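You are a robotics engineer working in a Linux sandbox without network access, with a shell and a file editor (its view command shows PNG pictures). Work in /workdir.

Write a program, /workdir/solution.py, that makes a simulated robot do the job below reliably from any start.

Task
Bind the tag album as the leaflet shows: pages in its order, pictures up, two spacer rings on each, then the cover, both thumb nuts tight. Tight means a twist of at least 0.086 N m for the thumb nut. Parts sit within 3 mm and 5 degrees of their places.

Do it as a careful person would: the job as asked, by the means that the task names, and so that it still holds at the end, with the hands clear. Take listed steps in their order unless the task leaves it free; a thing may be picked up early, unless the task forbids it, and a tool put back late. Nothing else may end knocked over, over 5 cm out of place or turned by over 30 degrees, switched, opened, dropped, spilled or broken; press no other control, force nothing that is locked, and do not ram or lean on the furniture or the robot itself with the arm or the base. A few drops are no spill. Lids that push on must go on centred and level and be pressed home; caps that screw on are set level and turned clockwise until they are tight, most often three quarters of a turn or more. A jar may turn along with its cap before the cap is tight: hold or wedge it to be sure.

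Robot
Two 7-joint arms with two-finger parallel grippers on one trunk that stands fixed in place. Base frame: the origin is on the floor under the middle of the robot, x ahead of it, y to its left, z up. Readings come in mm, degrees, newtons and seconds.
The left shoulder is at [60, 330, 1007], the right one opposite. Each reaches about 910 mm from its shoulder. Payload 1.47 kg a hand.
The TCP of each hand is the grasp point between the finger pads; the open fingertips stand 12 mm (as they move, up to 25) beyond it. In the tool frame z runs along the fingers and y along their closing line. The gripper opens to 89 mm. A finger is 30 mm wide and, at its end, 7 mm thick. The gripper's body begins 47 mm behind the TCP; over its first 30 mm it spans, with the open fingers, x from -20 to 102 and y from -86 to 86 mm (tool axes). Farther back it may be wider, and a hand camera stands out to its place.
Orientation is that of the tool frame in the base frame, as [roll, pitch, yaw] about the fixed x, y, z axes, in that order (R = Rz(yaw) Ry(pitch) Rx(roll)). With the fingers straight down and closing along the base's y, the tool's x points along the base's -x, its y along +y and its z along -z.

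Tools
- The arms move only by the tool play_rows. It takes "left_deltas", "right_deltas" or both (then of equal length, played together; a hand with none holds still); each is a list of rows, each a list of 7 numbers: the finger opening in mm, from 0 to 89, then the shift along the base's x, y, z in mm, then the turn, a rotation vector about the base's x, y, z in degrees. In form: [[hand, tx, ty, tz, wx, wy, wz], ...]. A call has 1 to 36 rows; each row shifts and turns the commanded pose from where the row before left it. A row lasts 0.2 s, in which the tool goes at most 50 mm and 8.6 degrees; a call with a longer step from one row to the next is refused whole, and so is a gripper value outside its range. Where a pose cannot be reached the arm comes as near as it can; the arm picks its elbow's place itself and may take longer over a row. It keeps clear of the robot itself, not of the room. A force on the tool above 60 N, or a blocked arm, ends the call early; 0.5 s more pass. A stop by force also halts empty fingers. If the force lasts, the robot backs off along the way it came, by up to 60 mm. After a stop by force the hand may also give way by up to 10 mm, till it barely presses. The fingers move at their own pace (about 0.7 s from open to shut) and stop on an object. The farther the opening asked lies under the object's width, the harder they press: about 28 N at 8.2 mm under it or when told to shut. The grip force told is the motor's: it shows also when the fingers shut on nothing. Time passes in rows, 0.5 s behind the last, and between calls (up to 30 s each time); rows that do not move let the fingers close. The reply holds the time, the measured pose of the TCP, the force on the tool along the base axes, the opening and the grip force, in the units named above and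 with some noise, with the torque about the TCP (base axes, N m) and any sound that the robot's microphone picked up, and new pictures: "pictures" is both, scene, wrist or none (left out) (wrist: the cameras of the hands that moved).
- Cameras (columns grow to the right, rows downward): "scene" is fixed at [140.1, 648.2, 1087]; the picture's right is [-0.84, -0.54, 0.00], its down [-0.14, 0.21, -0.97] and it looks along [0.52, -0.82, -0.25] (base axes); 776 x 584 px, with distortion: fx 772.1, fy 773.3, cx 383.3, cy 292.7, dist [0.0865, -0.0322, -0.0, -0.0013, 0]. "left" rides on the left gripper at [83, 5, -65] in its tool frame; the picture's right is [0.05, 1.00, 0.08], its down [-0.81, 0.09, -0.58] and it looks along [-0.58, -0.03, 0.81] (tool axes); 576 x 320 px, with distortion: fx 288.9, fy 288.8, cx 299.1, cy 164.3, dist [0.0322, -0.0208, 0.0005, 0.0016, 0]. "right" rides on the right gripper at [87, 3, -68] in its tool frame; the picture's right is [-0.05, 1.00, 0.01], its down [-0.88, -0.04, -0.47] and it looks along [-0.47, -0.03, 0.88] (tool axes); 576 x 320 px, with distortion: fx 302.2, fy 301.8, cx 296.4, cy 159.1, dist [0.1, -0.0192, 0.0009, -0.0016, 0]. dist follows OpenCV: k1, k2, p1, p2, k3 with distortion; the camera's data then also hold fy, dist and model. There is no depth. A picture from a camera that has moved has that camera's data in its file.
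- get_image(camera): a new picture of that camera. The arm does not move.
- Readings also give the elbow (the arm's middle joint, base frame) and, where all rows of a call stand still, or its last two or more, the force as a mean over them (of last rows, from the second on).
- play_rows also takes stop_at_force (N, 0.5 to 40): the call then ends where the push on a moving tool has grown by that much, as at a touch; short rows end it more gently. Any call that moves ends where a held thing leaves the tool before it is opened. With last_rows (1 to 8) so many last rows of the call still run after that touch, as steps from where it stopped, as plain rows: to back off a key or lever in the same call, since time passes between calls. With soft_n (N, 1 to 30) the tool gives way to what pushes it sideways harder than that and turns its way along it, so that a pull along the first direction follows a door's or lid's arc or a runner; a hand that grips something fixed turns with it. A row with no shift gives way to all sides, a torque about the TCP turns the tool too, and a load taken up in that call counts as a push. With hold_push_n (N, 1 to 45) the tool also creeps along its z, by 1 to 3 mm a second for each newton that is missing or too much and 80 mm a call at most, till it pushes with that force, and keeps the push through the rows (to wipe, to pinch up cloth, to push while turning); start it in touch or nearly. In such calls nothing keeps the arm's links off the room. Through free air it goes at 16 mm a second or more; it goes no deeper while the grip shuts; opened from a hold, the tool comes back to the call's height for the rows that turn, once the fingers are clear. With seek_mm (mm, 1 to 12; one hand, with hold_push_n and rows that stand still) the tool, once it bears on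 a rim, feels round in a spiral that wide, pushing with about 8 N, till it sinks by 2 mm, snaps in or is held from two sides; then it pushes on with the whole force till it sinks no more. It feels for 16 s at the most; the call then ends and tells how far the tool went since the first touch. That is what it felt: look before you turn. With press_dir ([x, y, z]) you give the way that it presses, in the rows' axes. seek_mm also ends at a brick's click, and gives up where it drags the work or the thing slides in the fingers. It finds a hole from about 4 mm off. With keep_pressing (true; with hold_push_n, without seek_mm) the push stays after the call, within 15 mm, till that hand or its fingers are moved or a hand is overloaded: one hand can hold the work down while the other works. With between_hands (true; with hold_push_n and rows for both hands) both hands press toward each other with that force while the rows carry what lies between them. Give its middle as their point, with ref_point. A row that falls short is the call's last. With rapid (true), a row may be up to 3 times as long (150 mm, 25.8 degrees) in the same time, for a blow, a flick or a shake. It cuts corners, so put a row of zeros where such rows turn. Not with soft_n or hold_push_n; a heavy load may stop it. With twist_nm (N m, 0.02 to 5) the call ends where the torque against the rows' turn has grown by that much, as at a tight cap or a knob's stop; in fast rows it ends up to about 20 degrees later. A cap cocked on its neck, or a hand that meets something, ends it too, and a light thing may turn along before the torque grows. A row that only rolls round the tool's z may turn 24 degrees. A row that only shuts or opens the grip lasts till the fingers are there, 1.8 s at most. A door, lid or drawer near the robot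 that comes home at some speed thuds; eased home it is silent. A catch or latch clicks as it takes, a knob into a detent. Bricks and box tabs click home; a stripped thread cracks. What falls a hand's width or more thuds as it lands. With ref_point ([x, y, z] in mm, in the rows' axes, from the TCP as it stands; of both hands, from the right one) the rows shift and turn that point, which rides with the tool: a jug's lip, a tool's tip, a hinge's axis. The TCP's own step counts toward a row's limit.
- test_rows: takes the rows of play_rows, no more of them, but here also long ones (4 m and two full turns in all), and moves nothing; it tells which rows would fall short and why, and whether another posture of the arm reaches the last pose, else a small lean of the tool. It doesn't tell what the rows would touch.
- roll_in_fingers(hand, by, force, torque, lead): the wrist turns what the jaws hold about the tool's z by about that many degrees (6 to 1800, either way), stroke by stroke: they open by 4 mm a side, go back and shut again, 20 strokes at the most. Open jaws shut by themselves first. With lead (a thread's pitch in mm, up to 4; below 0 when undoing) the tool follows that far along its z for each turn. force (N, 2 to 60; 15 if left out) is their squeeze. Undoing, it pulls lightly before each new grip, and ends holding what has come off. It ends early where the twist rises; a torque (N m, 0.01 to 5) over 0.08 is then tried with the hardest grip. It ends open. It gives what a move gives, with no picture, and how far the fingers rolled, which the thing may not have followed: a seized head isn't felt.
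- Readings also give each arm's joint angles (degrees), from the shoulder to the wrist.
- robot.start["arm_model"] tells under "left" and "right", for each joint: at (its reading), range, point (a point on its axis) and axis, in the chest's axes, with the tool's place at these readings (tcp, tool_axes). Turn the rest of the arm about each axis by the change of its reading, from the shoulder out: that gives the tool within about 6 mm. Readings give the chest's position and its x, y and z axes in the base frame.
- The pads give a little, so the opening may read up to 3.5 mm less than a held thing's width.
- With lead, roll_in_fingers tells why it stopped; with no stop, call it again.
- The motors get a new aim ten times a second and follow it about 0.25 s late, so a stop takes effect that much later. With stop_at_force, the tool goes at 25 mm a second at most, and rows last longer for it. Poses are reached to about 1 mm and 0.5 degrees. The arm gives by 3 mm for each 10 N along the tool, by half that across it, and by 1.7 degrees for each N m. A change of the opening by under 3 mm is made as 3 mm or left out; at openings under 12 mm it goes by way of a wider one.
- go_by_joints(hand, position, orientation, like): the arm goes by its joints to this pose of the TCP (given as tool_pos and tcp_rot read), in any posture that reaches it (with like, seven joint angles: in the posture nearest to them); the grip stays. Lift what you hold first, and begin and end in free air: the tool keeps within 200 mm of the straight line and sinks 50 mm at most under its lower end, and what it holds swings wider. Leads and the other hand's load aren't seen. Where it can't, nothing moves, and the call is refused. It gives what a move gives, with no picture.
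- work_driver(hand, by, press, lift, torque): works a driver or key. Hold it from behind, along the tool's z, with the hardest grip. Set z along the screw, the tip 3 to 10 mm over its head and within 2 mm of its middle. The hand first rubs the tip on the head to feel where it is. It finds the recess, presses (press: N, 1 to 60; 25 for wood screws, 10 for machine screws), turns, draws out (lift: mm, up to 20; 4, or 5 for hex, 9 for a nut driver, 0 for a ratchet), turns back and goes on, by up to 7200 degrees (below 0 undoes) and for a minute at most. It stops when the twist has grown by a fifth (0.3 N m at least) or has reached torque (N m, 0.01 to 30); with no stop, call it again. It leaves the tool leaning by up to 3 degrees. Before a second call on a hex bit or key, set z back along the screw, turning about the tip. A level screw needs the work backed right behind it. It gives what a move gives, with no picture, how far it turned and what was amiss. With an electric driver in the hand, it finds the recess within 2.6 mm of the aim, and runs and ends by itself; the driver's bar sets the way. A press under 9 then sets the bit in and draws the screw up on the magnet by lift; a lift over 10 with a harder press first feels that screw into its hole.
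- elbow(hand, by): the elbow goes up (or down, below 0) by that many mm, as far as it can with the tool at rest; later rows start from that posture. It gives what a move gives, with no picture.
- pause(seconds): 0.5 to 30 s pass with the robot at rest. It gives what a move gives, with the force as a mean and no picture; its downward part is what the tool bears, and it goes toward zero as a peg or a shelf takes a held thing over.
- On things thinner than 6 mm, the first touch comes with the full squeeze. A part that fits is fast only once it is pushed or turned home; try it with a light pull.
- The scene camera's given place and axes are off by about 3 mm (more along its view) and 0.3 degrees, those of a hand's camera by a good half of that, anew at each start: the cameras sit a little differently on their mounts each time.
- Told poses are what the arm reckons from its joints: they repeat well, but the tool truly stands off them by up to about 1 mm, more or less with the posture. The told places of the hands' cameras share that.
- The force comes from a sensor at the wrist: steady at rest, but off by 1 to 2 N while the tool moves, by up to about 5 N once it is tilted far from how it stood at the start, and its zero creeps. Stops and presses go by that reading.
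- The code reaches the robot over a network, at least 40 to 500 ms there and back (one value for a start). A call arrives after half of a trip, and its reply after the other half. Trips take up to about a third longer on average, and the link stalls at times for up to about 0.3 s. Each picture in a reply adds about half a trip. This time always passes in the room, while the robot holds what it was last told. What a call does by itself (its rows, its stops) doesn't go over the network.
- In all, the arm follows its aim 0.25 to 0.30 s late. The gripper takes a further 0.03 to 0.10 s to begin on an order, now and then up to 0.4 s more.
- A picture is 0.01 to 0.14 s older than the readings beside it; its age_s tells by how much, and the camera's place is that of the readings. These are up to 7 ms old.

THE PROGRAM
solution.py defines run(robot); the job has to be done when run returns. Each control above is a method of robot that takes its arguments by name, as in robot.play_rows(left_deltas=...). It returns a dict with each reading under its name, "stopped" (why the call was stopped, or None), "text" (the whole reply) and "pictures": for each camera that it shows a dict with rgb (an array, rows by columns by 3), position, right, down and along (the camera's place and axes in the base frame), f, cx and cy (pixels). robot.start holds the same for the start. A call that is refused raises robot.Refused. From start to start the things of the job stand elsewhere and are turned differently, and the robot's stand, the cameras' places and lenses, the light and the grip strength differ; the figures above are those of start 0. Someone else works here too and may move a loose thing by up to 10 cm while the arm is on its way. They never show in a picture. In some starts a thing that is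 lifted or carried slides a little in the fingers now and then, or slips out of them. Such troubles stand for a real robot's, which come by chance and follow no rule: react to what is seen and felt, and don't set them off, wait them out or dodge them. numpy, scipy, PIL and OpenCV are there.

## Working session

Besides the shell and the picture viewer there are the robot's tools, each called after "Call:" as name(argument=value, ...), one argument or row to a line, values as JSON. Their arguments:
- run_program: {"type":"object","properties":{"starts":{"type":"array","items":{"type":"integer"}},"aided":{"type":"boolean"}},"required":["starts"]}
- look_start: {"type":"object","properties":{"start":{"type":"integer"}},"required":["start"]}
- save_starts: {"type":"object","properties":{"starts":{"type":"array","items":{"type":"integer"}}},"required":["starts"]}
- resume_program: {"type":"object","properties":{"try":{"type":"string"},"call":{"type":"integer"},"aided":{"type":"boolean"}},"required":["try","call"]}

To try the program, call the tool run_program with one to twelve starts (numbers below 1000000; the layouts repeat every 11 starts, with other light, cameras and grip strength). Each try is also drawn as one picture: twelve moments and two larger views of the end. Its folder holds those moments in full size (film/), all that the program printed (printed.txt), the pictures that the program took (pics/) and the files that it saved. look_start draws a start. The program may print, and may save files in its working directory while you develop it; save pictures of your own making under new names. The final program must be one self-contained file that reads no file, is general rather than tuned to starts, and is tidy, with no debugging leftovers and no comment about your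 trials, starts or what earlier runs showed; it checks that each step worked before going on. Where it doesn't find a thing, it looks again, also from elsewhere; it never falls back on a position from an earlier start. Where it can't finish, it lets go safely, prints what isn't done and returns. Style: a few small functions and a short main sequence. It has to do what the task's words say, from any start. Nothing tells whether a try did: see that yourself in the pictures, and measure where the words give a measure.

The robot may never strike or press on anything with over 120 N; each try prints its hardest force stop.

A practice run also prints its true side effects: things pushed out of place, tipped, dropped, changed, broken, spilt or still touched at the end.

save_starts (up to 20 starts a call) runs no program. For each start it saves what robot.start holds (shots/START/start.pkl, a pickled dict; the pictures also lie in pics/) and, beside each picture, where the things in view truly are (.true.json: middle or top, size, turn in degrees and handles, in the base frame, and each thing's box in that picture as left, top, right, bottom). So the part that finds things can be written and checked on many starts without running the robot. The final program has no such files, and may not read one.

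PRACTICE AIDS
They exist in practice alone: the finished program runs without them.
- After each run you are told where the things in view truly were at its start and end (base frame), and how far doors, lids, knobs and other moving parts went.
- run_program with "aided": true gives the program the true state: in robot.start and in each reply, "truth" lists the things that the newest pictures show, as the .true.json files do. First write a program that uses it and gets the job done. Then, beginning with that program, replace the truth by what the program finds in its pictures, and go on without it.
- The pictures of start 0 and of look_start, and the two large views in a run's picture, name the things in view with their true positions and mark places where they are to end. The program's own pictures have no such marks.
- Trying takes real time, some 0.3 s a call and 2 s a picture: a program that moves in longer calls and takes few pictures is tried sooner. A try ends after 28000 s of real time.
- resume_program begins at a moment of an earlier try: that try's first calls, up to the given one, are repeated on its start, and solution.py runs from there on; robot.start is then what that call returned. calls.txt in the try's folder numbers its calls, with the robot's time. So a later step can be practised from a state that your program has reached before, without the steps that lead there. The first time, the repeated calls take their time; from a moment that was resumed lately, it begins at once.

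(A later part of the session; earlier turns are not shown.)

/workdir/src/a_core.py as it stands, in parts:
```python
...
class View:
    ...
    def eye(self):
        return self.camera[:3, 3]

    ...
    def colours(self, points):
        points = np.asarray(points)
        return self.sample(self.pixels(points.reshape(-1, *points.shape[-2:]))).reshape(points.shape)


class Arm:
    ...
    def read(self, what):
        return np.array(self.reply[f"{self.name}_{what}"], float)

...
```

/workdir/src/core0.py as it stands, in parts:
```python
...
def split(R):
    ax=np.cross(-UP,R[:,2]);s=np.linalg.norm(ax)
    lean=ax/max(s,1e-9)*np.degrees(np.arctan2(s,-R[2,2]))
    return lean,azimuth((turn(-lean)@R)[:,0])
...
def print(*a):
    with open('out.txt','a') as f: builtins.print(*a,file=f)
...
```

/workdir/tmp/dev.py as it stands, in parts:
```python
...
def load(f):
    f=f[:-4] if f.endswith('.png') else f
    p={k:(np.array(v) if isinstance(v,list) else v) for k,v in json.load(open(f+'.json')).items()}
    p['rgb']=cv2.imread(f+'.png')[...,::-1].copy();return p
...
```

```bash
cd /workdir && ls && cat src/a_core.py && cat src/z_dev.py && cat src/exp5.py
```

```text
pics
runs
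shots
solution.py
src
start0
tmp
import itertools

import cv2
import numpy as np
from numpy.linalg import inv, norm
from scipy import ndimage
from scipy.optimize import least_squares
from scipy.spatial.transform import Rotation

UP = np.array([0.0, 0.0, 1.0])


class Trouble(Exception):
    """A step did not work out."""


# ---------------------------------------------------------------- geometry (mm, degrees, 4 x 4 poses)

def wrap(angle):
    return (angle + 180) % 360 - 180


def azimuth(v):
    return np.degrees(np.arctan2(v[1], v[0]))


def toward(angle):
    a = np.radians(angle)
    return np.stack([np.cos(a), np.sin(a), 0 * a], -1)


def pose(at=(0, 0, 0), turn=(0, 0, 0)):
    T = np.eye(4)
    T[:3, :3] = cv2.Rodrigues(np.radians(np.asarray(turn, float)))[0]
    T[:3, 3] = at
    return T


def turn_of(T):
    return Rotation.from_matrix(T[:3, :3]).as_rotvec(degrees=True)


def carry(T, points):
    return np.asarray(points, float) @ T[:3, :3].T + T[:3, 3]


def raised(T, by):
    return pose(UP * by) @ T


def attitude(heading, pitch=0, roll=0):
    """Fingers down with the camera on the side of the heading; pitch lifts the camera."""
    return pose(turn=UP * heading) @ pose(turn=(roll, 0, 0)) @ pose(turn=(0, -pitch, 0)) @ np.diag([1.0, -1, -1, 1])


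def lean_and_heading(T):
    axis = np.cross(-UP, T[:3, 2])
    lean = axis / max(norm(axis), 1e-9) * np.degrees(np.arctan2(norm(axis), -T[2, 2]))
    return lean, azimuth((pose(turn=-lean) @ T)[:3, 0])


def tip_length(opening):
    """How far the fingertips stand beyond the TCP."""
    return np.interp(opening, [0, 16, 30, 42, 54, 62, 70, 89], [24.8, 25.3, 25, 24.1, 22.5, 20.9, 18.7, 12.5])


# ---------------------------------------------------------------- cameras and arms

class View:
    """A picture from a hand's camera, with the means to look up points of the room in it."""

    def __init__(self, arm, picture):
        self.arm, self.picture, self.tool = arm, picture, arm.tool
        self.told = pose(picture["position"])
        self.told[:3, :3] = np.column_stack([picture[k] for k in ("right", "down", "along")])
        self.image = cv2.GaussianBlur(np.float32(picture["rgb"]), (0, 0), 0.6)
        half, tip = arm.width / 2, tip_length(arm.width)
        finger = np.array([(x, y, z) for x in (-17, 18) for y, z in
                           ((half - 1, tip + 2), (half + 10, tip + 2), (half - 1, -25), (half + 24, -25))])
        for side in (1, -1):
            corners = self.pixels(carry(self.tool, finger * (1, side, 1)))
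            cv2.fillConvexPoly(self.image, cv2.convexHull(np.int32(corners)), (np.nan,) * 3)

    @property
    def camera(self):
        return self.told @ self.arm.mount_error

    @property
    def eye(self):
        return self.camera[:3, 3]

    def pixels(self, points, camera=None):
        p = carry(inv(self.camera if camera is None else camera), points)
        x, y = np.moveaxis(np.clip(p[..., :2] / np.maximum(p[..., 2:], 1), -1.5, 1.5), -1, 0)
        lens, r = self.picture, x * x + y * y
        k1, k2, p1, p2, k3 = lens.get("dist", np.zeros(5))
        gain = np.polyval([k3, k2, k1, 1], np.minimum(r, 2.2))
        u = x * gain + 2 * p1 * x * y + p2 * (r + 2 * x * x)
        v = y * gain + 2 * p2 * x * y + p1 * (r + 2 * y * y)
        return np.stack([u * lens["f"] + lens["cx"], v * lens.get("fy", lens["f"]) + lens["cy"]], -1)

    def sample(self, pixels):
        """Colours at a grid of pixels; NaN outside the picture and behind the fingers."""
        return cv2.remap(self.image, np.float32(pixels), None, cv2.INTER_LINEAR, borderValue=(np.nan,) * 3)

    def colours(self, points):
        points = np.asarray(points)
        return self.sample(self.pixels(points.reshape(-1, *points.shape[-2:]))).reshape(points.shape)


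class Arm:
    def __init__(self, robot, name):
        self.robot, self.name, self.reply = robot, name, robot.start
        self.side = 1 if name == "left" else -1
        self.shoulder = np.add(robot.start["chest position"], robot.start["arm_model"][name]["point"][0])
        self.mount_error = np.eye(4)
        self.aim, self.grip = self.tool, self.width
        self.mount = inv(self.tool) @ View(self, robot.start["pictures"][name]).told

    def read(self, what):
        return np.array(self.reply[f"{self.name}_{what}"], float)

    @property
    def tool(self):
        turn = Rotation.from_euler("xyz", self.read("tcp_rot"), degrees=True)
        return pose(self.read("tool_pos"), turn.as_rotvec(degrees=True))

    @property
    def width(self):
        return float(self.read("width"))

    def outward(self, point):
        return azimuth(point - self.shoulder)

    def distance(self, point):
        return norm((point - self.shoulder)[:2])

    def slack(self, T):
        """How much farther the arm could stretch at this pose of the tool."""
        x, y, z = (self.shoulder - T[:3, 3]) @ T[:3, :3]
        return 647.5 - np.hypot(z + 246.8, np.hypot(x, y) - 76)

    def wrist_turn(self, T):
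        """The heading counted from the middle of the last joint's range."""
        return wrap(lean_and_heading(T)[1] - self.outward(T[:3, 3]))

    def rows_to(self, goal, step):
        """Rows from the commanded pose to the goal that turn the way round which the wrist can go."""
        ends = [np.r_[T[:3, 3], lean_and_heading(T)[0], self.outward(T[:3, 3]) + self.wrist_turn(T)]
                for T in (self.aim, goal)]
        way = ends[1] - ends[0]
        count = int(max(norm(way[:3]) / step, (norm(way[3:6]) + abs(way[6])) / min(step, 8))) + 1
        rows = []
        for c in np.linspace(*ends, count + 1)[1:]:
            T = pose(c[:3], c[3:6]) @ attitude(c[6])
            rows.append(np.r_[self.grip, (T - self.aim)[:3, 3], turn_of(T @ inv(self.aim))].tolist())
            self.aim = T
        return rows

    def move(self, *goals, grip=None, step=35, rest=0, **options):
        """Goes through the goals; returns whether a stop ended the move."""
        self.grip = self.grip if grip is None else float(np.clip(grip, 0, 89))
        rows = [row for goal in goals for row in self.rows_to(goal, step)]
        rows += [[self.grip, 0, 0, 0, 0, 0, 0]] * max(rest, not rows)
        pictures = options.pop("pictures", "none")
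        while rows:
            part, rows = rows[:36], rows[36:]
            self.reply = self.robot.play_rows(**{f"{self.name}_deltas": part}, **options,
                                              pictures="none" if rows else pictures)
            if self.reply["stopped"]:
                self.aim = self.tool
                return True
            if "out of reach" in self.reply["text"]:
                self.aim = self.tool
                raise Trouble(f"the {self.name} arm falls short")
        return False

    def unwind(self, goal):
        """Goes to the goal by the joints, into the posture with the elbow up."""
        like = [-self.side * self.outward(goal[:3, 3]), 15, 0, 105, 0, 60, self.side * self.wrist_turn(goal)]
        self.reply = self.robot.go_by_joints(
            hand=self.name, position=goal[:3, 3].tolist(), like=[float(a) for a in like],
            orientation=Rotation.from_matrix(goal[:3, :3]).as_euler("xyz", degrees=True).tolist())
        self.aim = goal

    def look(self, *goals, **options):
        if self.move(*goals, rest=2, pictures="wrist", **options):
            raise Trouble(f"the {self.name} hand met something")
        return View(self, self.reply["pictures"][self.name])

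    def sighting(self, point, distance, turned):
        """The pose of the tool, turned as given, that has the point in clear view of the camera."""
        eye = carry(self.mount @ self.mount_error, (0, 0, 0))
        return pose(point) @ turned @ pose(-eye - distance * np.array([-0.375, 0, 0.927]))


# ================================================================ DEV HARNESS
import pickle, builtins, time, traceback, sys
np.set_printoptions(precision=2,suppress=True,linewidth=220)
LOG=[];VIEWS=[];NPIC={'left':0,'right':0}
def dbg(*a):
    with open('out.txt','a') as f: builtins.print(*a,file=f)
def _stack():
    f=sys._getframe(2);n=[]
    while f and f.f_code.co_name!='run':
        if f.f_code.co_name[0] not in '<_' and f.f_code.co_name not in('move','call'): n.append(f.f_code.co_name)
        f=f.f_back
    return '/'.join(n[::-1][-4:])
class Spy:
    def __init__(s,r): s.r=r;s.start=r.start;s.Refused=r.Refused
    def __getattr__(s,n):
        def call(**k):
            r=getattr(s.r,n)(**k)
            h=k.get('hand') or ('left' if 'left_deltas' in k else 'right')
            for c,p in r.get('pictures',{}).items():
                if c in NPIC: NPIC[c]+=1;p['index']=NPIC[c]
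            LOG.append(1)
            if h+'_tool_pos' in r:
                ex=[f'{a}: {v}' for a,v in r.items() if not a.startswith(('left_','right_','chest','pictures','stopped')) and 'allow' not in a and a not in('t','text','truth')]
                dbg(' ',len(LOG),h[0],_stack(),'t',r['t'],'p',r[h+'_tool_pos'],'F',r[h+'_wrist_force'],r[h+'_wrist_torque'][2],'w',r[h+'_width'],r[h+'_grip_force'],'J',[round(j) for j in r[h+'_joint angles']],('STOP '+r['stopped'][11:70]) if r['stopped'] else '',*['!!'+e for e in ex])
            if r.get('truth'): s.truth=r['truth']
            return r
        return call
_vi=View.__init__
def _view_init(s,arm,picture):
    _vi(s,arm,picture);s.id=len(VIEWS)
    VIEWS.append(dict(arm=arm,tool=arm.tool,width=arm.width,call=len(LOG),tag=_stack(),truth=arm.reply.get('truth'),picture={k:v for k,v in picture.items() if k!='rgb'}))
View.__init__=_view_init
_run=run
def run(robot):
    t=time.time()
    try: _run(Spy(robot))
    except Exception: dbg(traceback.format_exc());builtins.print('CRASH',traceback.format_exc()[-300:])
    dbg('real',time.time()-t,'cpu',time.process_time())
    pickle.dump([dict(v,arm=v['arm'].name,mount_error=v['arm'].mount_error) for v in VIEWS],open('views.pkl','wb'))
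def survey(a):
    for x,y in ((580,460),(790,460),(790,260),(790,60),(580,60),(580,260)):
        c=np.array([x,y*a.side,760.])
        a.look(a.sighting(c,300,attitude(0,20 if x<700 else 25)),grip=89)
def cal(a,rings):
    c=np.mean(sorted(rings,key=a.distance)[:4],0)
    for rel,pitch,d in ((0,10,220),(-80,18,160),(-140,0,160),(0,0,140),(140,0,160),(80,18,160),(0,12,160)):
        T=a.sighting(c,d,attitude(a.outward(c)+rel,pitch))
        if a.slack(T)>5: a.look(T)
def jig(a,c):
    for dy in (40,-40):
        a.look(pose((0,dy,0))@a.sighting(c,200,attitude(a.outward(c),22)))
def run(robot):
    arms=[Arm(robot,n) for n in ('left','right')]
    rings=np.array([t['centre'] for t in robot.start['truth'] if t['name']=='spacer ring'])
    for a in arms: a.unwind(pose((520,480*a.side,1000))@attitude(0,10))
    for a in arms:
        survey(a);cal(a,rings)
        jig(a,np.array([720,rings[:,1].mean()-10,765]))
        a.move(pose((520,480*a.side,1000))@attitude(0,10))
```

```bash
cd /workdir && cat tmp/dev.py && cat tmp/mont.py && cat tmp/cal1.py && ls runs/010_start0 && cat runs/010_start0/out.txt | head -80
```

```text
import json,cv2,numpy as np,pickle,glob,os
np.set_printoptions(precision=2,suppress=True,linewidth=200)
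def load(f):
    f=f[:-4] if f.endswith('.png') else f
    p={k:(np.array(v) if isinstance(v,list) else v) for k,v in json.load(open(f+'.json')).items()}
    p['rgb']=cv2.imread(f+'.png')[...,::-1].copy();return p
def proj(p,P):
    d=np.asarray(P,float)-p['position']
    z=d@p['along'];x=d@p['right']/z;y=d@p['down']/z
    k1,k2,p1,p2,k3=p['dist'];r=x*x+y*y;g=1+k1*r+k2*r*r
    u=(x*g+2*p1*x*y+p2*(r+2*x*x))*p['f']+p['cx'];v=(y*g+p1*(r+2*y*y)+2*p2*x*y)*p['fy']+p['cy']
    return np.stack([np.where((r>2.5)|(z<0),-9,u),v],-1)
def ray(p,uv):
    K=np.array([[p['f'],0,p['cx']],[0,p['fy'],p['cy']],[0,0,1]])
    x,y=cv2.undistortPoints(np.array([[uv]],float),K,np.array(p['dist'],float))[0,0]
    d=x*p['right']+y*p['down']+p['along'];return d/np.linalg.norm(d)
def onz(p,uv,z):
    d=ray(p,uv);return p['position']+d*(z-p['position'][2])/d[2]
def tri(obs):
    A=0;b=0
    for p,uv in obs:
        d=ray(p,uv);M=np.eye(3)-np.outer(d,d);A=A+M;b=b+M@p['position']
    X=np.linalg.solve(A,b);return X,[proj(p,X)-uv for p,uv in obs]
def ortho(p,c,yaw,L,W,s):
    a=np.radians(yaw);e1=np.array([np.cos(a),np.sin(a),0]);e2=np.array([np.sin(a),-np.cos(a),0])
    U,V=np.meshgrid(np.arange(-L/2,L/2,1/s),np.arange(-W/2,W/2,1/s))
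    uv=proj(p,np.array(c)+U[...,None]*e1+V[...,None]*e2).astype('f4')
    return cv2.remap(p['rgb'],uv[...,0],uv[...,1],cv2.INTER_CUBIC)[...,::-1].copy()
from scipy.spatial.transform import Rotation as Rot
CAL0={'left':[-2.12,0.5,0.37,0.08,0.07,-0.25],'right':[-0.9,0.58,-4.08,-0.27,0.07,-0.07]}
def fix(p,x):
    x=np.array(CAL0.get(x) if isinstance(x,str) else x);p=dict(p);M=np.c_[p['right'],p['down'],p['along']]
    p['position']=p['position']+M@x[:3];M=M@Rot.from_rotvec(x[3:6],degrees=True).as_matrix()
    p['right'],p['down'],p['along']=M.T;return p
def sheet(run,tags,cols=3,scale=1,crop=None,cam=None,out='tmp/m.png'):
    log=pickle.load(open(f'runs/{run}/log.pkl','rb'));ims=[]
    for i,l in enumerate(log):
        if i in tags or l['tag'] in tags:
            for c,p in l['pictures'].items():
                if cam and c!=cam: continue
                im=p['rgb'][...,::-1]
                if crop: im=im[crop[1]:crop[3],crop[0]:crop[2]]
                else: im=cv2.resize(im,(576,320))
                im=cv2.resize(im,None,fx=scale,fy=scale,interpolation=cv2.INTER_CUBIC if scale>1 else cv2.INTER_AREA).copy()
                cv2.putText(im,f"{i} {l['tag']}",(4,14),0,.5,(0,255,0));ims.append(im)
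    while len(ims)%cols: ims.append(ims[0]*0)
    cv2.imwrite(out,np.vstack([np.hstack(ims[i:i+cols]) for i in range(0,len(ims),cols)]))
import sys,glob,cv2,numpy as np,os
def mont(files,out,cols=3,scale=1.0):
    ims=[]
    for f in files:
        im=cv2.imread(f) if isinstance(f,str) else f
        im=cv2.resize(im,(int(576*scale),int(320*scale)),interpolation=cv2.INTER_CUBIC if scale>=1 else cv2.INTER_AREA)
        if isinstance(f,str): cv2.putText(im,os.path.basename(f),(4,14),0,.5,(0,255,0))
        ims.append(im)
    while len(ims)%cols: ims.append(ims[0]*0)
    cv2.imwrite(out,np.vstack([np.hstack(ims[i:i+cols]) for i in range(0,len(ims),cols)]))
if __name__=='__main__':
    mont(sys.argv[3:],'tmp/m.png',int(sys.argv[1]),float(sys.argv[2]))
import sys;sys.path.insert(0,'tmp')
from dev import *
from scipy.optimize import least_squares
from scipy.spatial.transform import Rotation as Rot
from scipy.ndimage import map_coordinates
def ringc(p,c):
    s=6
    im=ortho(p,c,0,34,34,s).astype('f4').mean(2)
    n=int(22*s)|1;yy,xx=np.mgrid[:n,:n]-n//2;r=np.hypot(xx,yy)/s
    t=((r>3)&(r<8.1)).astype('f4')
    m=cv2.matchTemplate(im,cv2.GaussianBlur(t,(0,0),2),cv2.TM_CCOEFF_NORMED);_,sc,_,loc=cv2.minMaxLoc(m)
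    if sc<.85 or im.min()==0: return None
    cc=np.array(loc)+n//2*1.
    a=np.linspace(0,2*np.pi,48,endpoint=False);d=np.c_[np.cos(a),np.sin(a)]
    tow=(p['position']-c)[:2]*[1,-1];tow/=np.linalg.norm(tow)
    for it in range(3):
        A=[];b=[]
        for k,(r0,sg) in enumerate(((3.,1),(8.1,-1))):
            rr=np.arange(-1.2,1.21,.1)+r0
            pts=cc+d[:,None]*rr[None,:,None]*s
            v=map_coordinates(cv2.GaussianBlur(im,(0,0),1.5),[pts[...,1],pts[...,0]],order=1)
            g=np.maximum(np.gradient(v,axis=1)*sg,0);g=np.maximum(g-g.max(1,keepdims=True)*.5,0)+1e-9
            e=(g*rr).sum(1)/g.sum(1)
            ok=np.ones(48,bool) if k==0 else d@tow<0.1
            A.append(np.c_[d,np.full(48,k==0),np.full(48,k==1)][ok]);b.append(e[ok])
        x=np.linalg.lstsq(np.vstack(A),np.concatenate(b),rcond=None)[0];cc=cc+x[:2]*s
    P=np.array(c)+[cc[0]/s-17,-(cc[1]/s-17),0]
    return proj(p,P),x[2:]
for run,st in (('003_start0',0),('003_start3',3)):
  log=pickle.load(open(f'runs/{run}/log.pkl','rb'))
  T=json.load(open(f'shots/{st}/pics/000_scene.true.json'))['things']
  C=np.array([[*t['centre'][:2],t['foot_top_z'][1]] for t in T if t['name']=='spacer ring'])
  for h in ('left','right'):
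    V=[l for l in log if l['arm']==h and l['tag']=='cal']
    obs=[];rad=[]
    for i,l in enumerate(V):
        p=l['pictures'][h]
        for j,c in enumerate(C):
            o=ringc(p,c)
            if o is not None: obs.append((i,j,o[0]));rad.append(o[1])
    I=np.array([o[0] for o in obs]);Jx=np.array([o[1] for o in obs]);UV=np.array([o[2] for o in obs])
    def res(x,intr):
        X=C+x[10:].reshape(-1,3);out=np.zeros((len(I),2))
        for i,l in enumerate(V):
            p=dict(l['pictures'][h]);M=np.c_[p['right'],p['down'],p['along']]
            p['position']=p['position']+M@x[:3];M=M@Rot.from_rotvec(x[3:6],degrees=True).as_matrix()
            p['right'],p['down'],p['along']=M.T
            if intr: p['f']*=1+x[6]/100;p['fy']*=1+x[6]/100;p['cx']+=x[7];p['cy']+=x[8];p['dist']=p['dist']+[x[9]/100,0,0,0,0]
            if (I==i).any(): out[I==i]=proj(p,X[Jx[I==i]])-UV[I==i]
        return np.r_[out.ravel(),x*1e-3]
    for intr in (0,1):
        r=least_squares(res,np.zeros(40),args=(intr,),loss='soft_l1',f_scale=.5)
        e=r.fun[:-40].reshape(-1,2)
        print(run,h,len(obs),'rms',e.std().round(3),r.x[:10],'off',r.x[10:].reshape(-1,3).mean(0),np.median(rad,0))
    print('  per view',' '.join('(%.1f,%.1f|%.2f)'%(*e[I==i].mean(0),e[I==i].std(0).mean()) for i in range(len(V)) if (I==i).any()))
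calls.txt
film
film.png
out.txt
pics
printed.txt
solution.py
views.pkl
  1 l unwind t 3.3 p [520.0, 480.6, 999.5] F [0.2, -0.1, 0.4] 0.0 w 88.8 0.1 J [-15, -5, -4, 120, 4, 56, -21] 
  2 r unwind t 6.5 p [519.8, -480.0, 999.6] F [-0.8, 0.2, -0.4] -0.02 w 88.8 0.0 J [-17, -5, -3, 120, 4, 56, -21] 
  3 l survey/look t 7.8 p [534.9, 465.2, 971.1] F [0.4, -0.1, 0.4] -0.01 w 88.8 0.1 J [-14, -8, -4, 131, 9, 37, -24] 
  4 l survey/look t 10.1 p [727.5, 465.2, 966.4] F [0.6, 0.0, 0.7] -0.01 w 88.8 0.2 J [-14, 25, 2, 93, 7, 38, -17] 
  5 l survey/look t 12.3 p [726.9, 265.3, 966.0] F [0.5, 0.2, 0.5] -0.03 w 88.8 0.2 J [6, 23, 1, 96, -5, 36, 9] 
  6 l survey/look t 14.5 p [727.2, 65.5, 966.3] F [0.5, 0.0, 0.7] -0.02 w 88.8 0.0 J [24, 34, 0, 79, -14, 46, 32] 
  7 l survey/look t 16.8 p [535.5, 65.7, 971.0] F [0.3, -0.1, 0.6] -0.01 w 88.8 0.1 J [30, 3, 2, 119, -16, 42, 42] 
  8 l survey/look t 19.0 p [535.4, 266.1, 970.8] F [0.4, -0.1, 0.6] -0.01 w 88.8 0.2 J [19, -11, -10, 135, -8, 37, 14] 
  9 l cal/look t 21.8 p [535.9, -17.3, 898.3] F [0.2, 0.0, 0.4] -0.01 w 88.8 0.1 J [32, 20, 5, 106, -3, 44, 1] 
  10 l cal/look t 25.5 p [578.0, 3.2, 832.7] F [-0.5, 0.2, 0.2] 0.02 w 88.8 0.0 J [9, 38, 22, 91, 6, 53, -93] 
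  11 l cal/look t 28.5 p [574.6, -40.5, 844.1] F [0.0, 0.0, 0.2] 0.0 w 88.8 0.0 J [18, 42, 25, 82, -19, 61, -130] 
  12 l cal/look t 33.1 p [531.9, -15.2, 826.2] F [-0.1, 0.0, 0.3] -0.01 w 88.8 0.0 J [35, 31, 2, 99, -1, 50, 0] 
  13 l cal/look t 37.8 p [552.8, -60.5, 844.4] F [0.1, 0.1, 0.1] 0.0 w 88.8 0.0 J [56, 40, -24, 84, 18, 60, 132] 
  14 l cal/look t 40.8 p [515.2, -66.6, 833.5] F [0.3, 0.2, 0.4] -0.01 w 88.8 0.0 J [64, 36, -21, 94, -7, 52, 94] 
  15 l cal/look t 44.4 p [524.0, -10.5, 837.5] F [0.0, -0.2, 0.4] 0.0 w 88.8 0.1 J [34, 22, 2, 115, -1, 31, 1] 
  16 l jig/look t 46.5 p [680.2, -33.7, 872.9] F [0.3, -0.2, 0.7] -0.02 w 88.8 0.0 J [30, 40, 0, 84, 2, 35, -5] 
  17 l jig/look t 48.1 p [680.6, -113.8, 873.1] F [0.4, -0.2, 0.4] -0.02 w 88.8 0.0 J [36, 50, -1, 66, 0, 42, 3] 
  18 l  t 52.5 p [519.9, 478.6, 999.5] F [0.3, -0.3, 0.4] 0.01 w 88.8 0.1 J [3, -6, -21, 120, 1, 56, -19] 
  19 r survey/look t 53.9 p [531.4, -456.1, 966.5] F [-0.3, -0.3, -0.2] 0.02 w 88.8 0.0 J [-15, -8, -2, 133, 9, 37, -23] 
  20 r survey/look t 56.1 p [724.1, -456.0, 961.3] F [-0.1, -0.2, -0.3] 0.0 w 88.8 0.1 J [-14, 24, 3, 95, 7, 37, -17] 
  21 r survey/look t 58.3 p [723.5, -256.2, 961.5] F [-0.1, -0.3, -0.2] 0.01 w 88.8 0.1 J [6, 22, 1, 98, -6, 35, 11] 
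  22 r survey/look t 60.6 p [723.7, -56.5, 961.7] F [-0.4, -0.3, -0.4] 0.01 w 88.8 0.1 J [25, 34, 0, 79, -14, 45, 33] 
  23 r survey/look t 62.8 p [531.1, -56.8, 966.5] F [-0.1, -0.2, -0.1] 0.01 w 88.8 0.1 J [31, 3, 3, 119, -17, 42, 44] 
  24 r survey/look t 65.0 p [531.4, -256.6, 966.3] F [-0.1, -0.2, -0.3] 0.0 w 88.8 0.0 J [20, -11, -10, 136, -9, 36, 16] 
  25 r cal/look t 67.0 p [509.2, -140.3, 894.6] F [-0.5, -0.4, -0.2] -0.02 w 88.8 0.0 J [27, 2, -4, 130, 0, 38, 0] 
  26 r cal/look t 70.7 p [513.4, -88.7, 829.8] F [-0.2, -0.2, -0.1] 0.02 w 88.8 0.1 J [44, 20, -11, 117, -21, 46, 106] 
  27 r cal/look t 73.7 p [553.4, -111.7, 841.8] F [-0.3, -0.2, -0.3] -0.01 w 88.8 0.0 J [37, 22, -14, 110, 7, 48, 137] 
  28 r cal/look t 78.4 p [503.4, -143.6, 823.6] F [-0.3, -0.1, -0.3] -0.02 w 88.8 0.0 J [17, 14, 6, 125, -2, 41, 2] 
  29 r cal/look t 83.0 p [560.8, -145.9, 841.5] F [-0.4, 0.0, 0.0] 0.0 w 88.8 0.0 J [0, 22, 22, 112, -11, 48, -134] 
  30 r cal/look t 86.1 p [542.5, -184.2, 829.2] F [-0.3, 0.0, -0.2] -0.02 w 88.8 0.2 J [-8, 19, 20, 119, 17, 45, -104] 
  31 r cal/look t 89.7 p [495.1, -145.9, 835.0] F [-0.2, 0.0, -0.3] -0.01 w 88.8 0.1 J [14, 6, 8, 138, -2, 24, 2] 
  32 r jig/look t 91.9 p [664.8, -78.6, 870.1] F [-0.3, -0.5, -0.2] 0.01 w 88.8 0.0 J [18, 28, 5, 103, -8, 26, 10] 
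  33 r jig/look t 93.5 p [664.7, -159.4, 869.9] F [-0.2, -0.2, -0.2] -0.01 w 88.8 0.0 J [8, 24, 8, 111, -4, 24, -1] 
  34 r  t 96.4 p [518.6, -480.1, 1000.2] F [-0.2, 0.1, -0.2] -0.01 w 88.8 0.1 J [-14, -6, -5, 120, 3, 56, -21] 
real 66.3467857837677 cpu 0.566769833
```

```bash
cd /workdir && grep -h -E '!!|STOP|Trace' runs/010_start*/out.txt | head; python3 - <<'E'
import re,glob
for f in sorted(glob.glob('runs/010_start*/out.txt')):
    J=[eval(re.search(r'J (\[.*?\])',l).group(1)) for l in open(f) if ' J [' in l]
    import numpy as np
    J=np.array(J);print(f,len(J),J.min(0),J.max(0))
E
ls runs/010_start0/pics | head -80 | tr '\n' ' '; python3 tmp/mont.py 3 1 $(ls runs/010_start0/pics/*_right.png | sed -n '2,16p')
```

```text
runs/010_start0/out.txt 34 [ -17  -11  -24   66  -21   24 -134] [ 64  50  25 138  18  61 137]
runs/010_start1/out.txt 34 [ -18  -12  -29   79  -20   26 -133] [ 61  41  27 136  21  59 132]
runs/010_start10/out.txt 34 [ -27  -12  -26   71  -22   26 -132] [ 57  49  27 137  18  64 132]
runs/010_start2/out.txt 34 [ -22  -12  -34   69  -26   24 -136] [ 60  51  30 137  24  66 134]
runs/010_start3/out.txt 34 [ -18  -11  -35   66  -26   26 -138] [ 59  52  31 136  22  68 134]
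runs/010_start4/out.txt 34 [ -18  -12  -25   78  -20   25 -131] [ 61  44  26 136  20  61 133]
runs/010_start5/out.txt 34 [ -18  -12  -27   73  -19   24 -133] [ 62  47  24 137  22  64 133]
runs/010_start6/out.txt 34 [ -17  -12  -24   71  -20   24 -132] [ 60  48  25 137  20  66 133]
runs/010_start7/out.txt 34 [ -19  -11  -34   69  -26   25 -139] [ 62  49  33 135  23  64 134]
runs/010_start8/out.txt 34 [ -18  -11  -31   78  -22   27 -138] [ 64  40  31 136  20  58 134]
runs/010_start9/out.txt 34 [ -18  -12  -22   29  -24   22 -136] [ 62  71  27 137  18  76 136]
000_left.json 000_left.png 000_right.json 000_right.png 000_scene.json 000_scene.png 004_left.json 004_left.png 005_left.json 005_left.png 006_left.json 006_left.png 008_left.json 008_left.png 009_left.json 009_left.png 010_left.json 010_left.png 012_left.json 012_left.png 013_left.json 013_left.png 015_left.json 015_left.png 016_left.json 016_left.png 018_left.json 018_left.png 019_left.json 019_left.png 021_left.json 021_left.png 022_left.json 022_left.png 024_left.json 024_left.png 027_right.json 027_right.png 028_right.json 028_right.png 029_right.json 029_right.png 031_right.json 031_right.png 032_right.json 032_right.png 033_right.json 033_right.png 035_right.json 035_right.png 036_right.json 036_right.png 038_right.json 038_right.png 039_right.json 039_right.png 041_right.json 041_right.png 042_right.json 042_right.png 044_right.json 044_right.png 045_right.json 045_right.png 047_right.json 047_right.png 
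```

View /workdir/tmp/m.png

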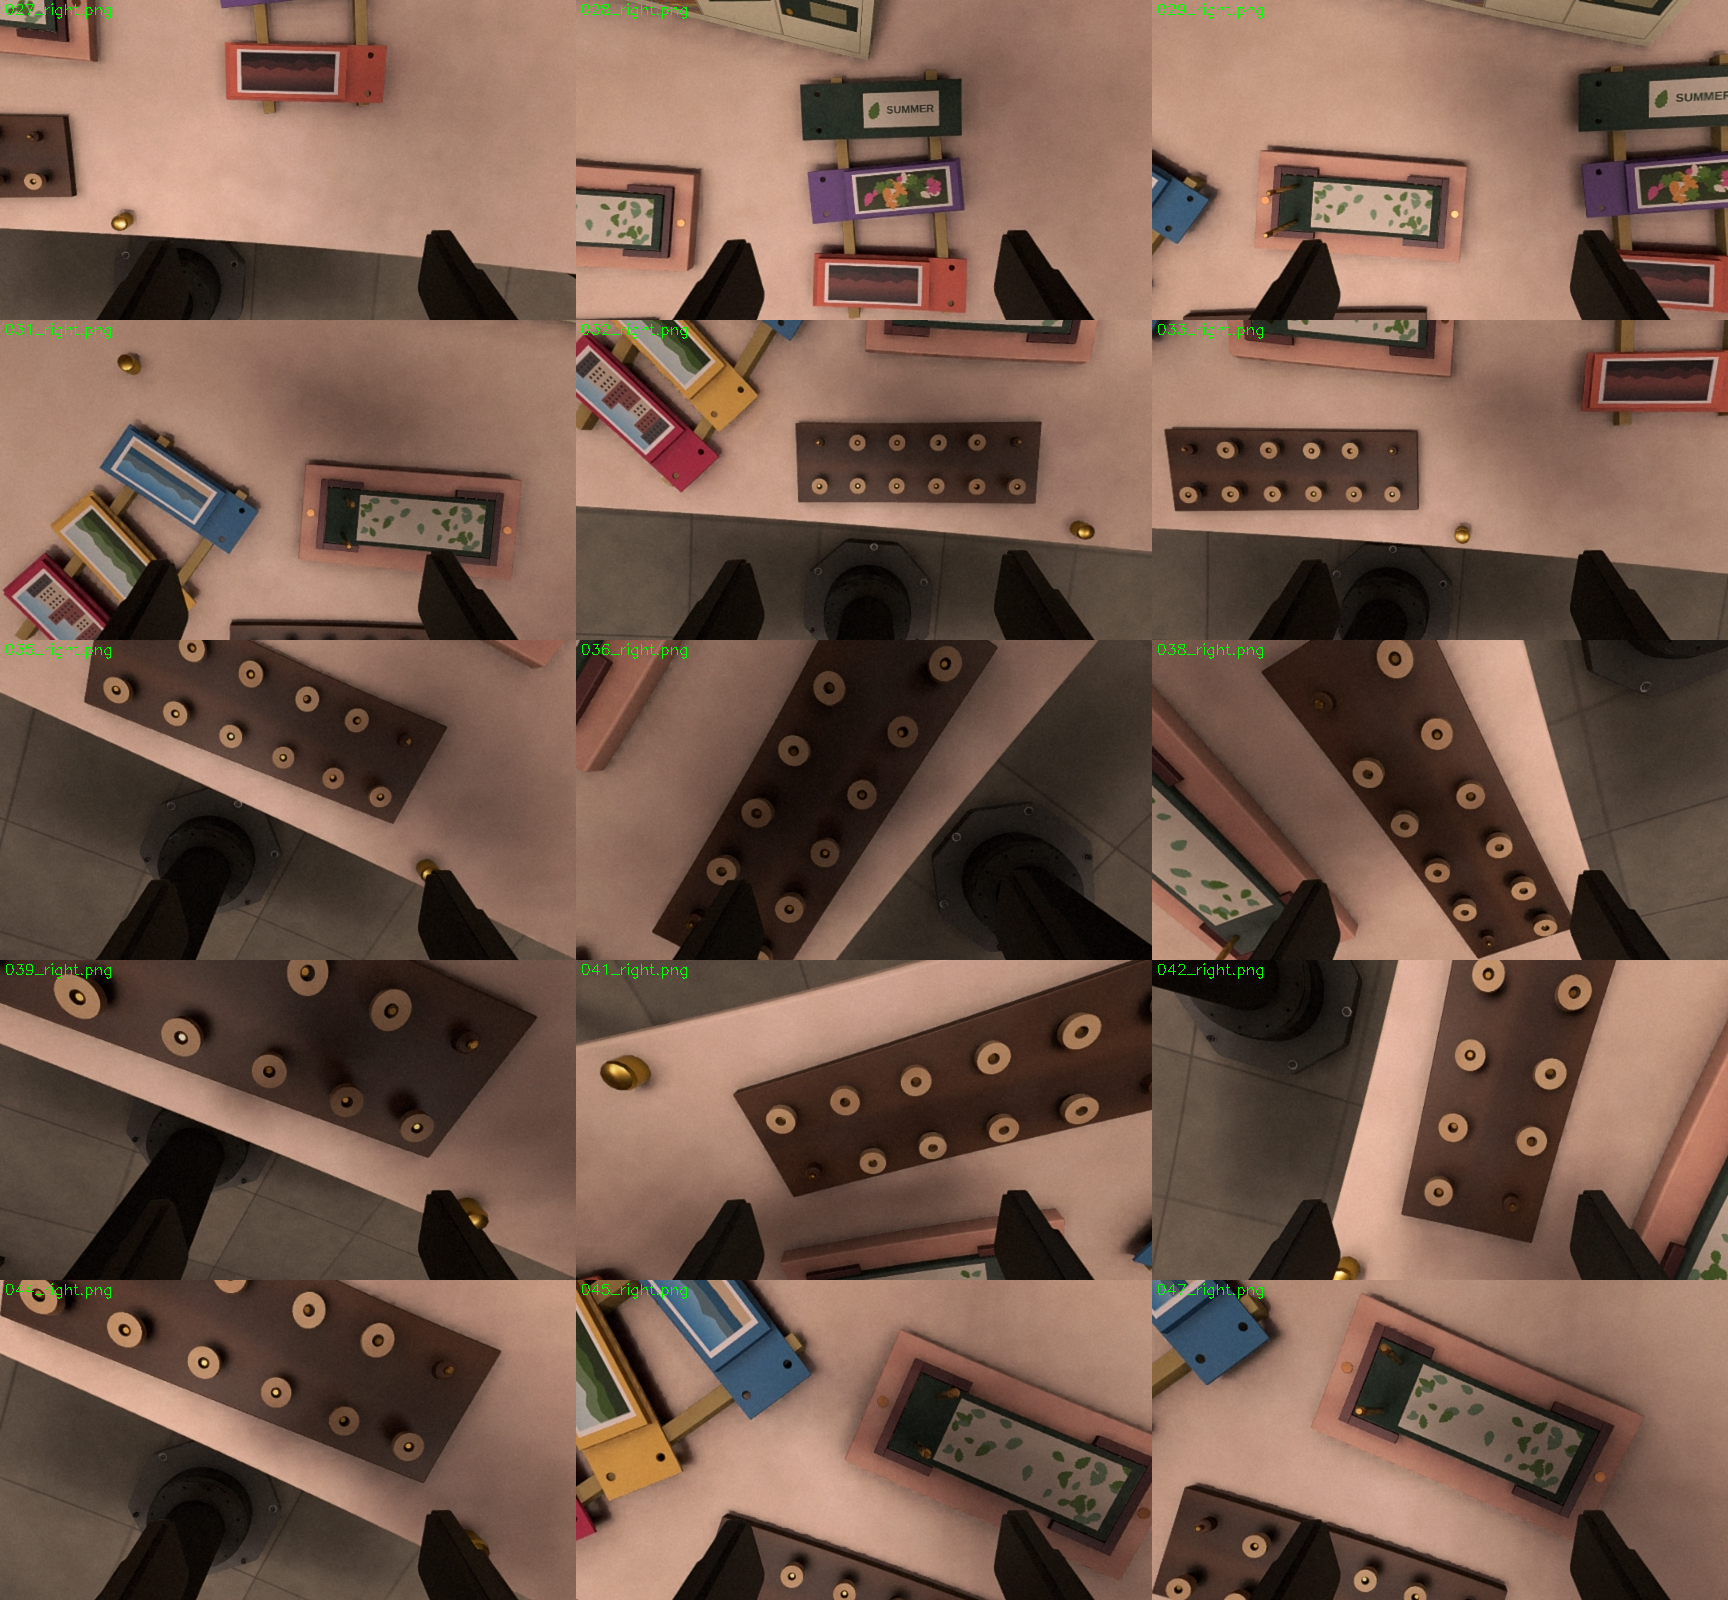

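```bash
cd /workdir && cat > tmp/off.py <<'E'
"""offline loader: exec the source parts, rebuild the Views of a run"""
import glob,pickle,json,os,sys,time
import numpy as np, cv2
np.set_printoptions(precision=2,suppress=True,linewidth=220)
def boot(g,parts=('a_core','b_see')):
    for p in parts:
        f=f'/workdir/src/{p}.py'
        if os.path.exists(f): exec(compile(open(f).read(),f,'exec'),g)
def load_run(g,run,mount=False):
    run=run if run.startswith('/') else f'/workdir/runs/{run}'
    D=pickle.load(open(f'{run}/views.pkl','rb'))
    class FA(g['Arm']):
        tool=None;width=None
        def __init__(s,n): s.name=n;s.side=1 if n=='left' else -1;s.mount_error=np.eye(4);s.shoulder=np.array([60,330*s.side,1007.])
    arms={n:FA(n) for n in('left','right')}
    files={n:sorted(glob.glob(f'{run}/pics/*_{n}.png'),key=lambda f:int(os.path.basename(f).split('_')[0])) for n in arms}
    V=[]
    for i,d in enumerate(D):
        a=arms[d['arm']];a.tool=d['tool'];a.width=d['width']
        p=dict(d['picture']);f=files[a.name][p.get('index',0)];p['rgb']=cv2.imread(f)[...,::-1].copy()
        if mount: a.mount_error=d['mount_error']
        v=g['View'](a,p);v.tag=d['tag'];v.id=i;v.truth=d['truth'];v.call=d['call'];v.file=f;v.width=d['width'];V.append(v)
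        a.mount=np.linalg.inv(a.tool)@v.told
    return arms,V
def truth(st):
    out={}
    for f in glob.glob(f'/workdir/shots/{st}/pics/*.true.json'):
        for t in json.load(open(f))['things']: out[(t['name'],tuple(np.round(t['centre'])))]=t
    return list(out.values())
def show(ims,cols=3,out='/workdir/tmp/m.png',labels=None,scale=1):
    L=[]
    for k,im in enumerate(ims):
        im=np.nan_to_num(np.asarray(im,'f4'))
        if im.ndim==2: im=np.dstack([im]*3)
        im=np.clip(im,0,255).astype('u1')[...,::-1].copy()
        if scale!=1: im=cv2.resize(im,None,fx=scale,fy=scale,interpolation=cv2.INTER_CUBIC if scale>1 else cv2.INTER_AREA)
        if labels is not None: cv2.putText(im,str(labels[k]),(2,11),0,.4,(0,255,0))
        L.append(im)
    h=max(i.shape[0] for i in L)+2;w=max(i.shape[1] for i in L)+2
    L=[np.pad(i,((0,h-i.shape[0]),(0,w-i.shape[1]),(0,0))) for i in L]
    while len(L)%cols: L.append(L[0]*0)
    cv2.imwrite(out,np.vstack([np.hstack(L[i:i+cols]) for i in range(0,len(L),cols)]))
E
cat > tmp/t1.py <<'E'
import sys;sys.path.insert(0,'tmp')
from off import *
import warnings;warnings.simplefilter('ignore')
boot(globals())
ims=[];L=[]
for st in map(int,sys.argv[1:]):
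    arms,V=load_run(globals(),f'010_start{st}')
    z=np.mean([t['foot_top_z'][1] for t in truth(st) if t['name']=='spacer ring'])-5
    x,y=np.mgrid[980:440:-1.3,620:-620:-1.3]
    P=np.dstack([x,y,0*x+z])
    S=[v for v in V if 'survey' in v.tag]
    I=np.array([v.colours(P) for v in S]);W=np.array([1/np.hypot(*(P-v.eye)[...,:2].T).T.clip(30)**6 for v in S])[...,None]*np.isfinite(I)
    ims.append(np.nansum(I*W,0)/W.sum(0));L.append(st)
show(ims,2,labels=L)
E
python3 tmp/t1.py 1 2 3 4 5 6 7 8
```

```text
(no output)
```

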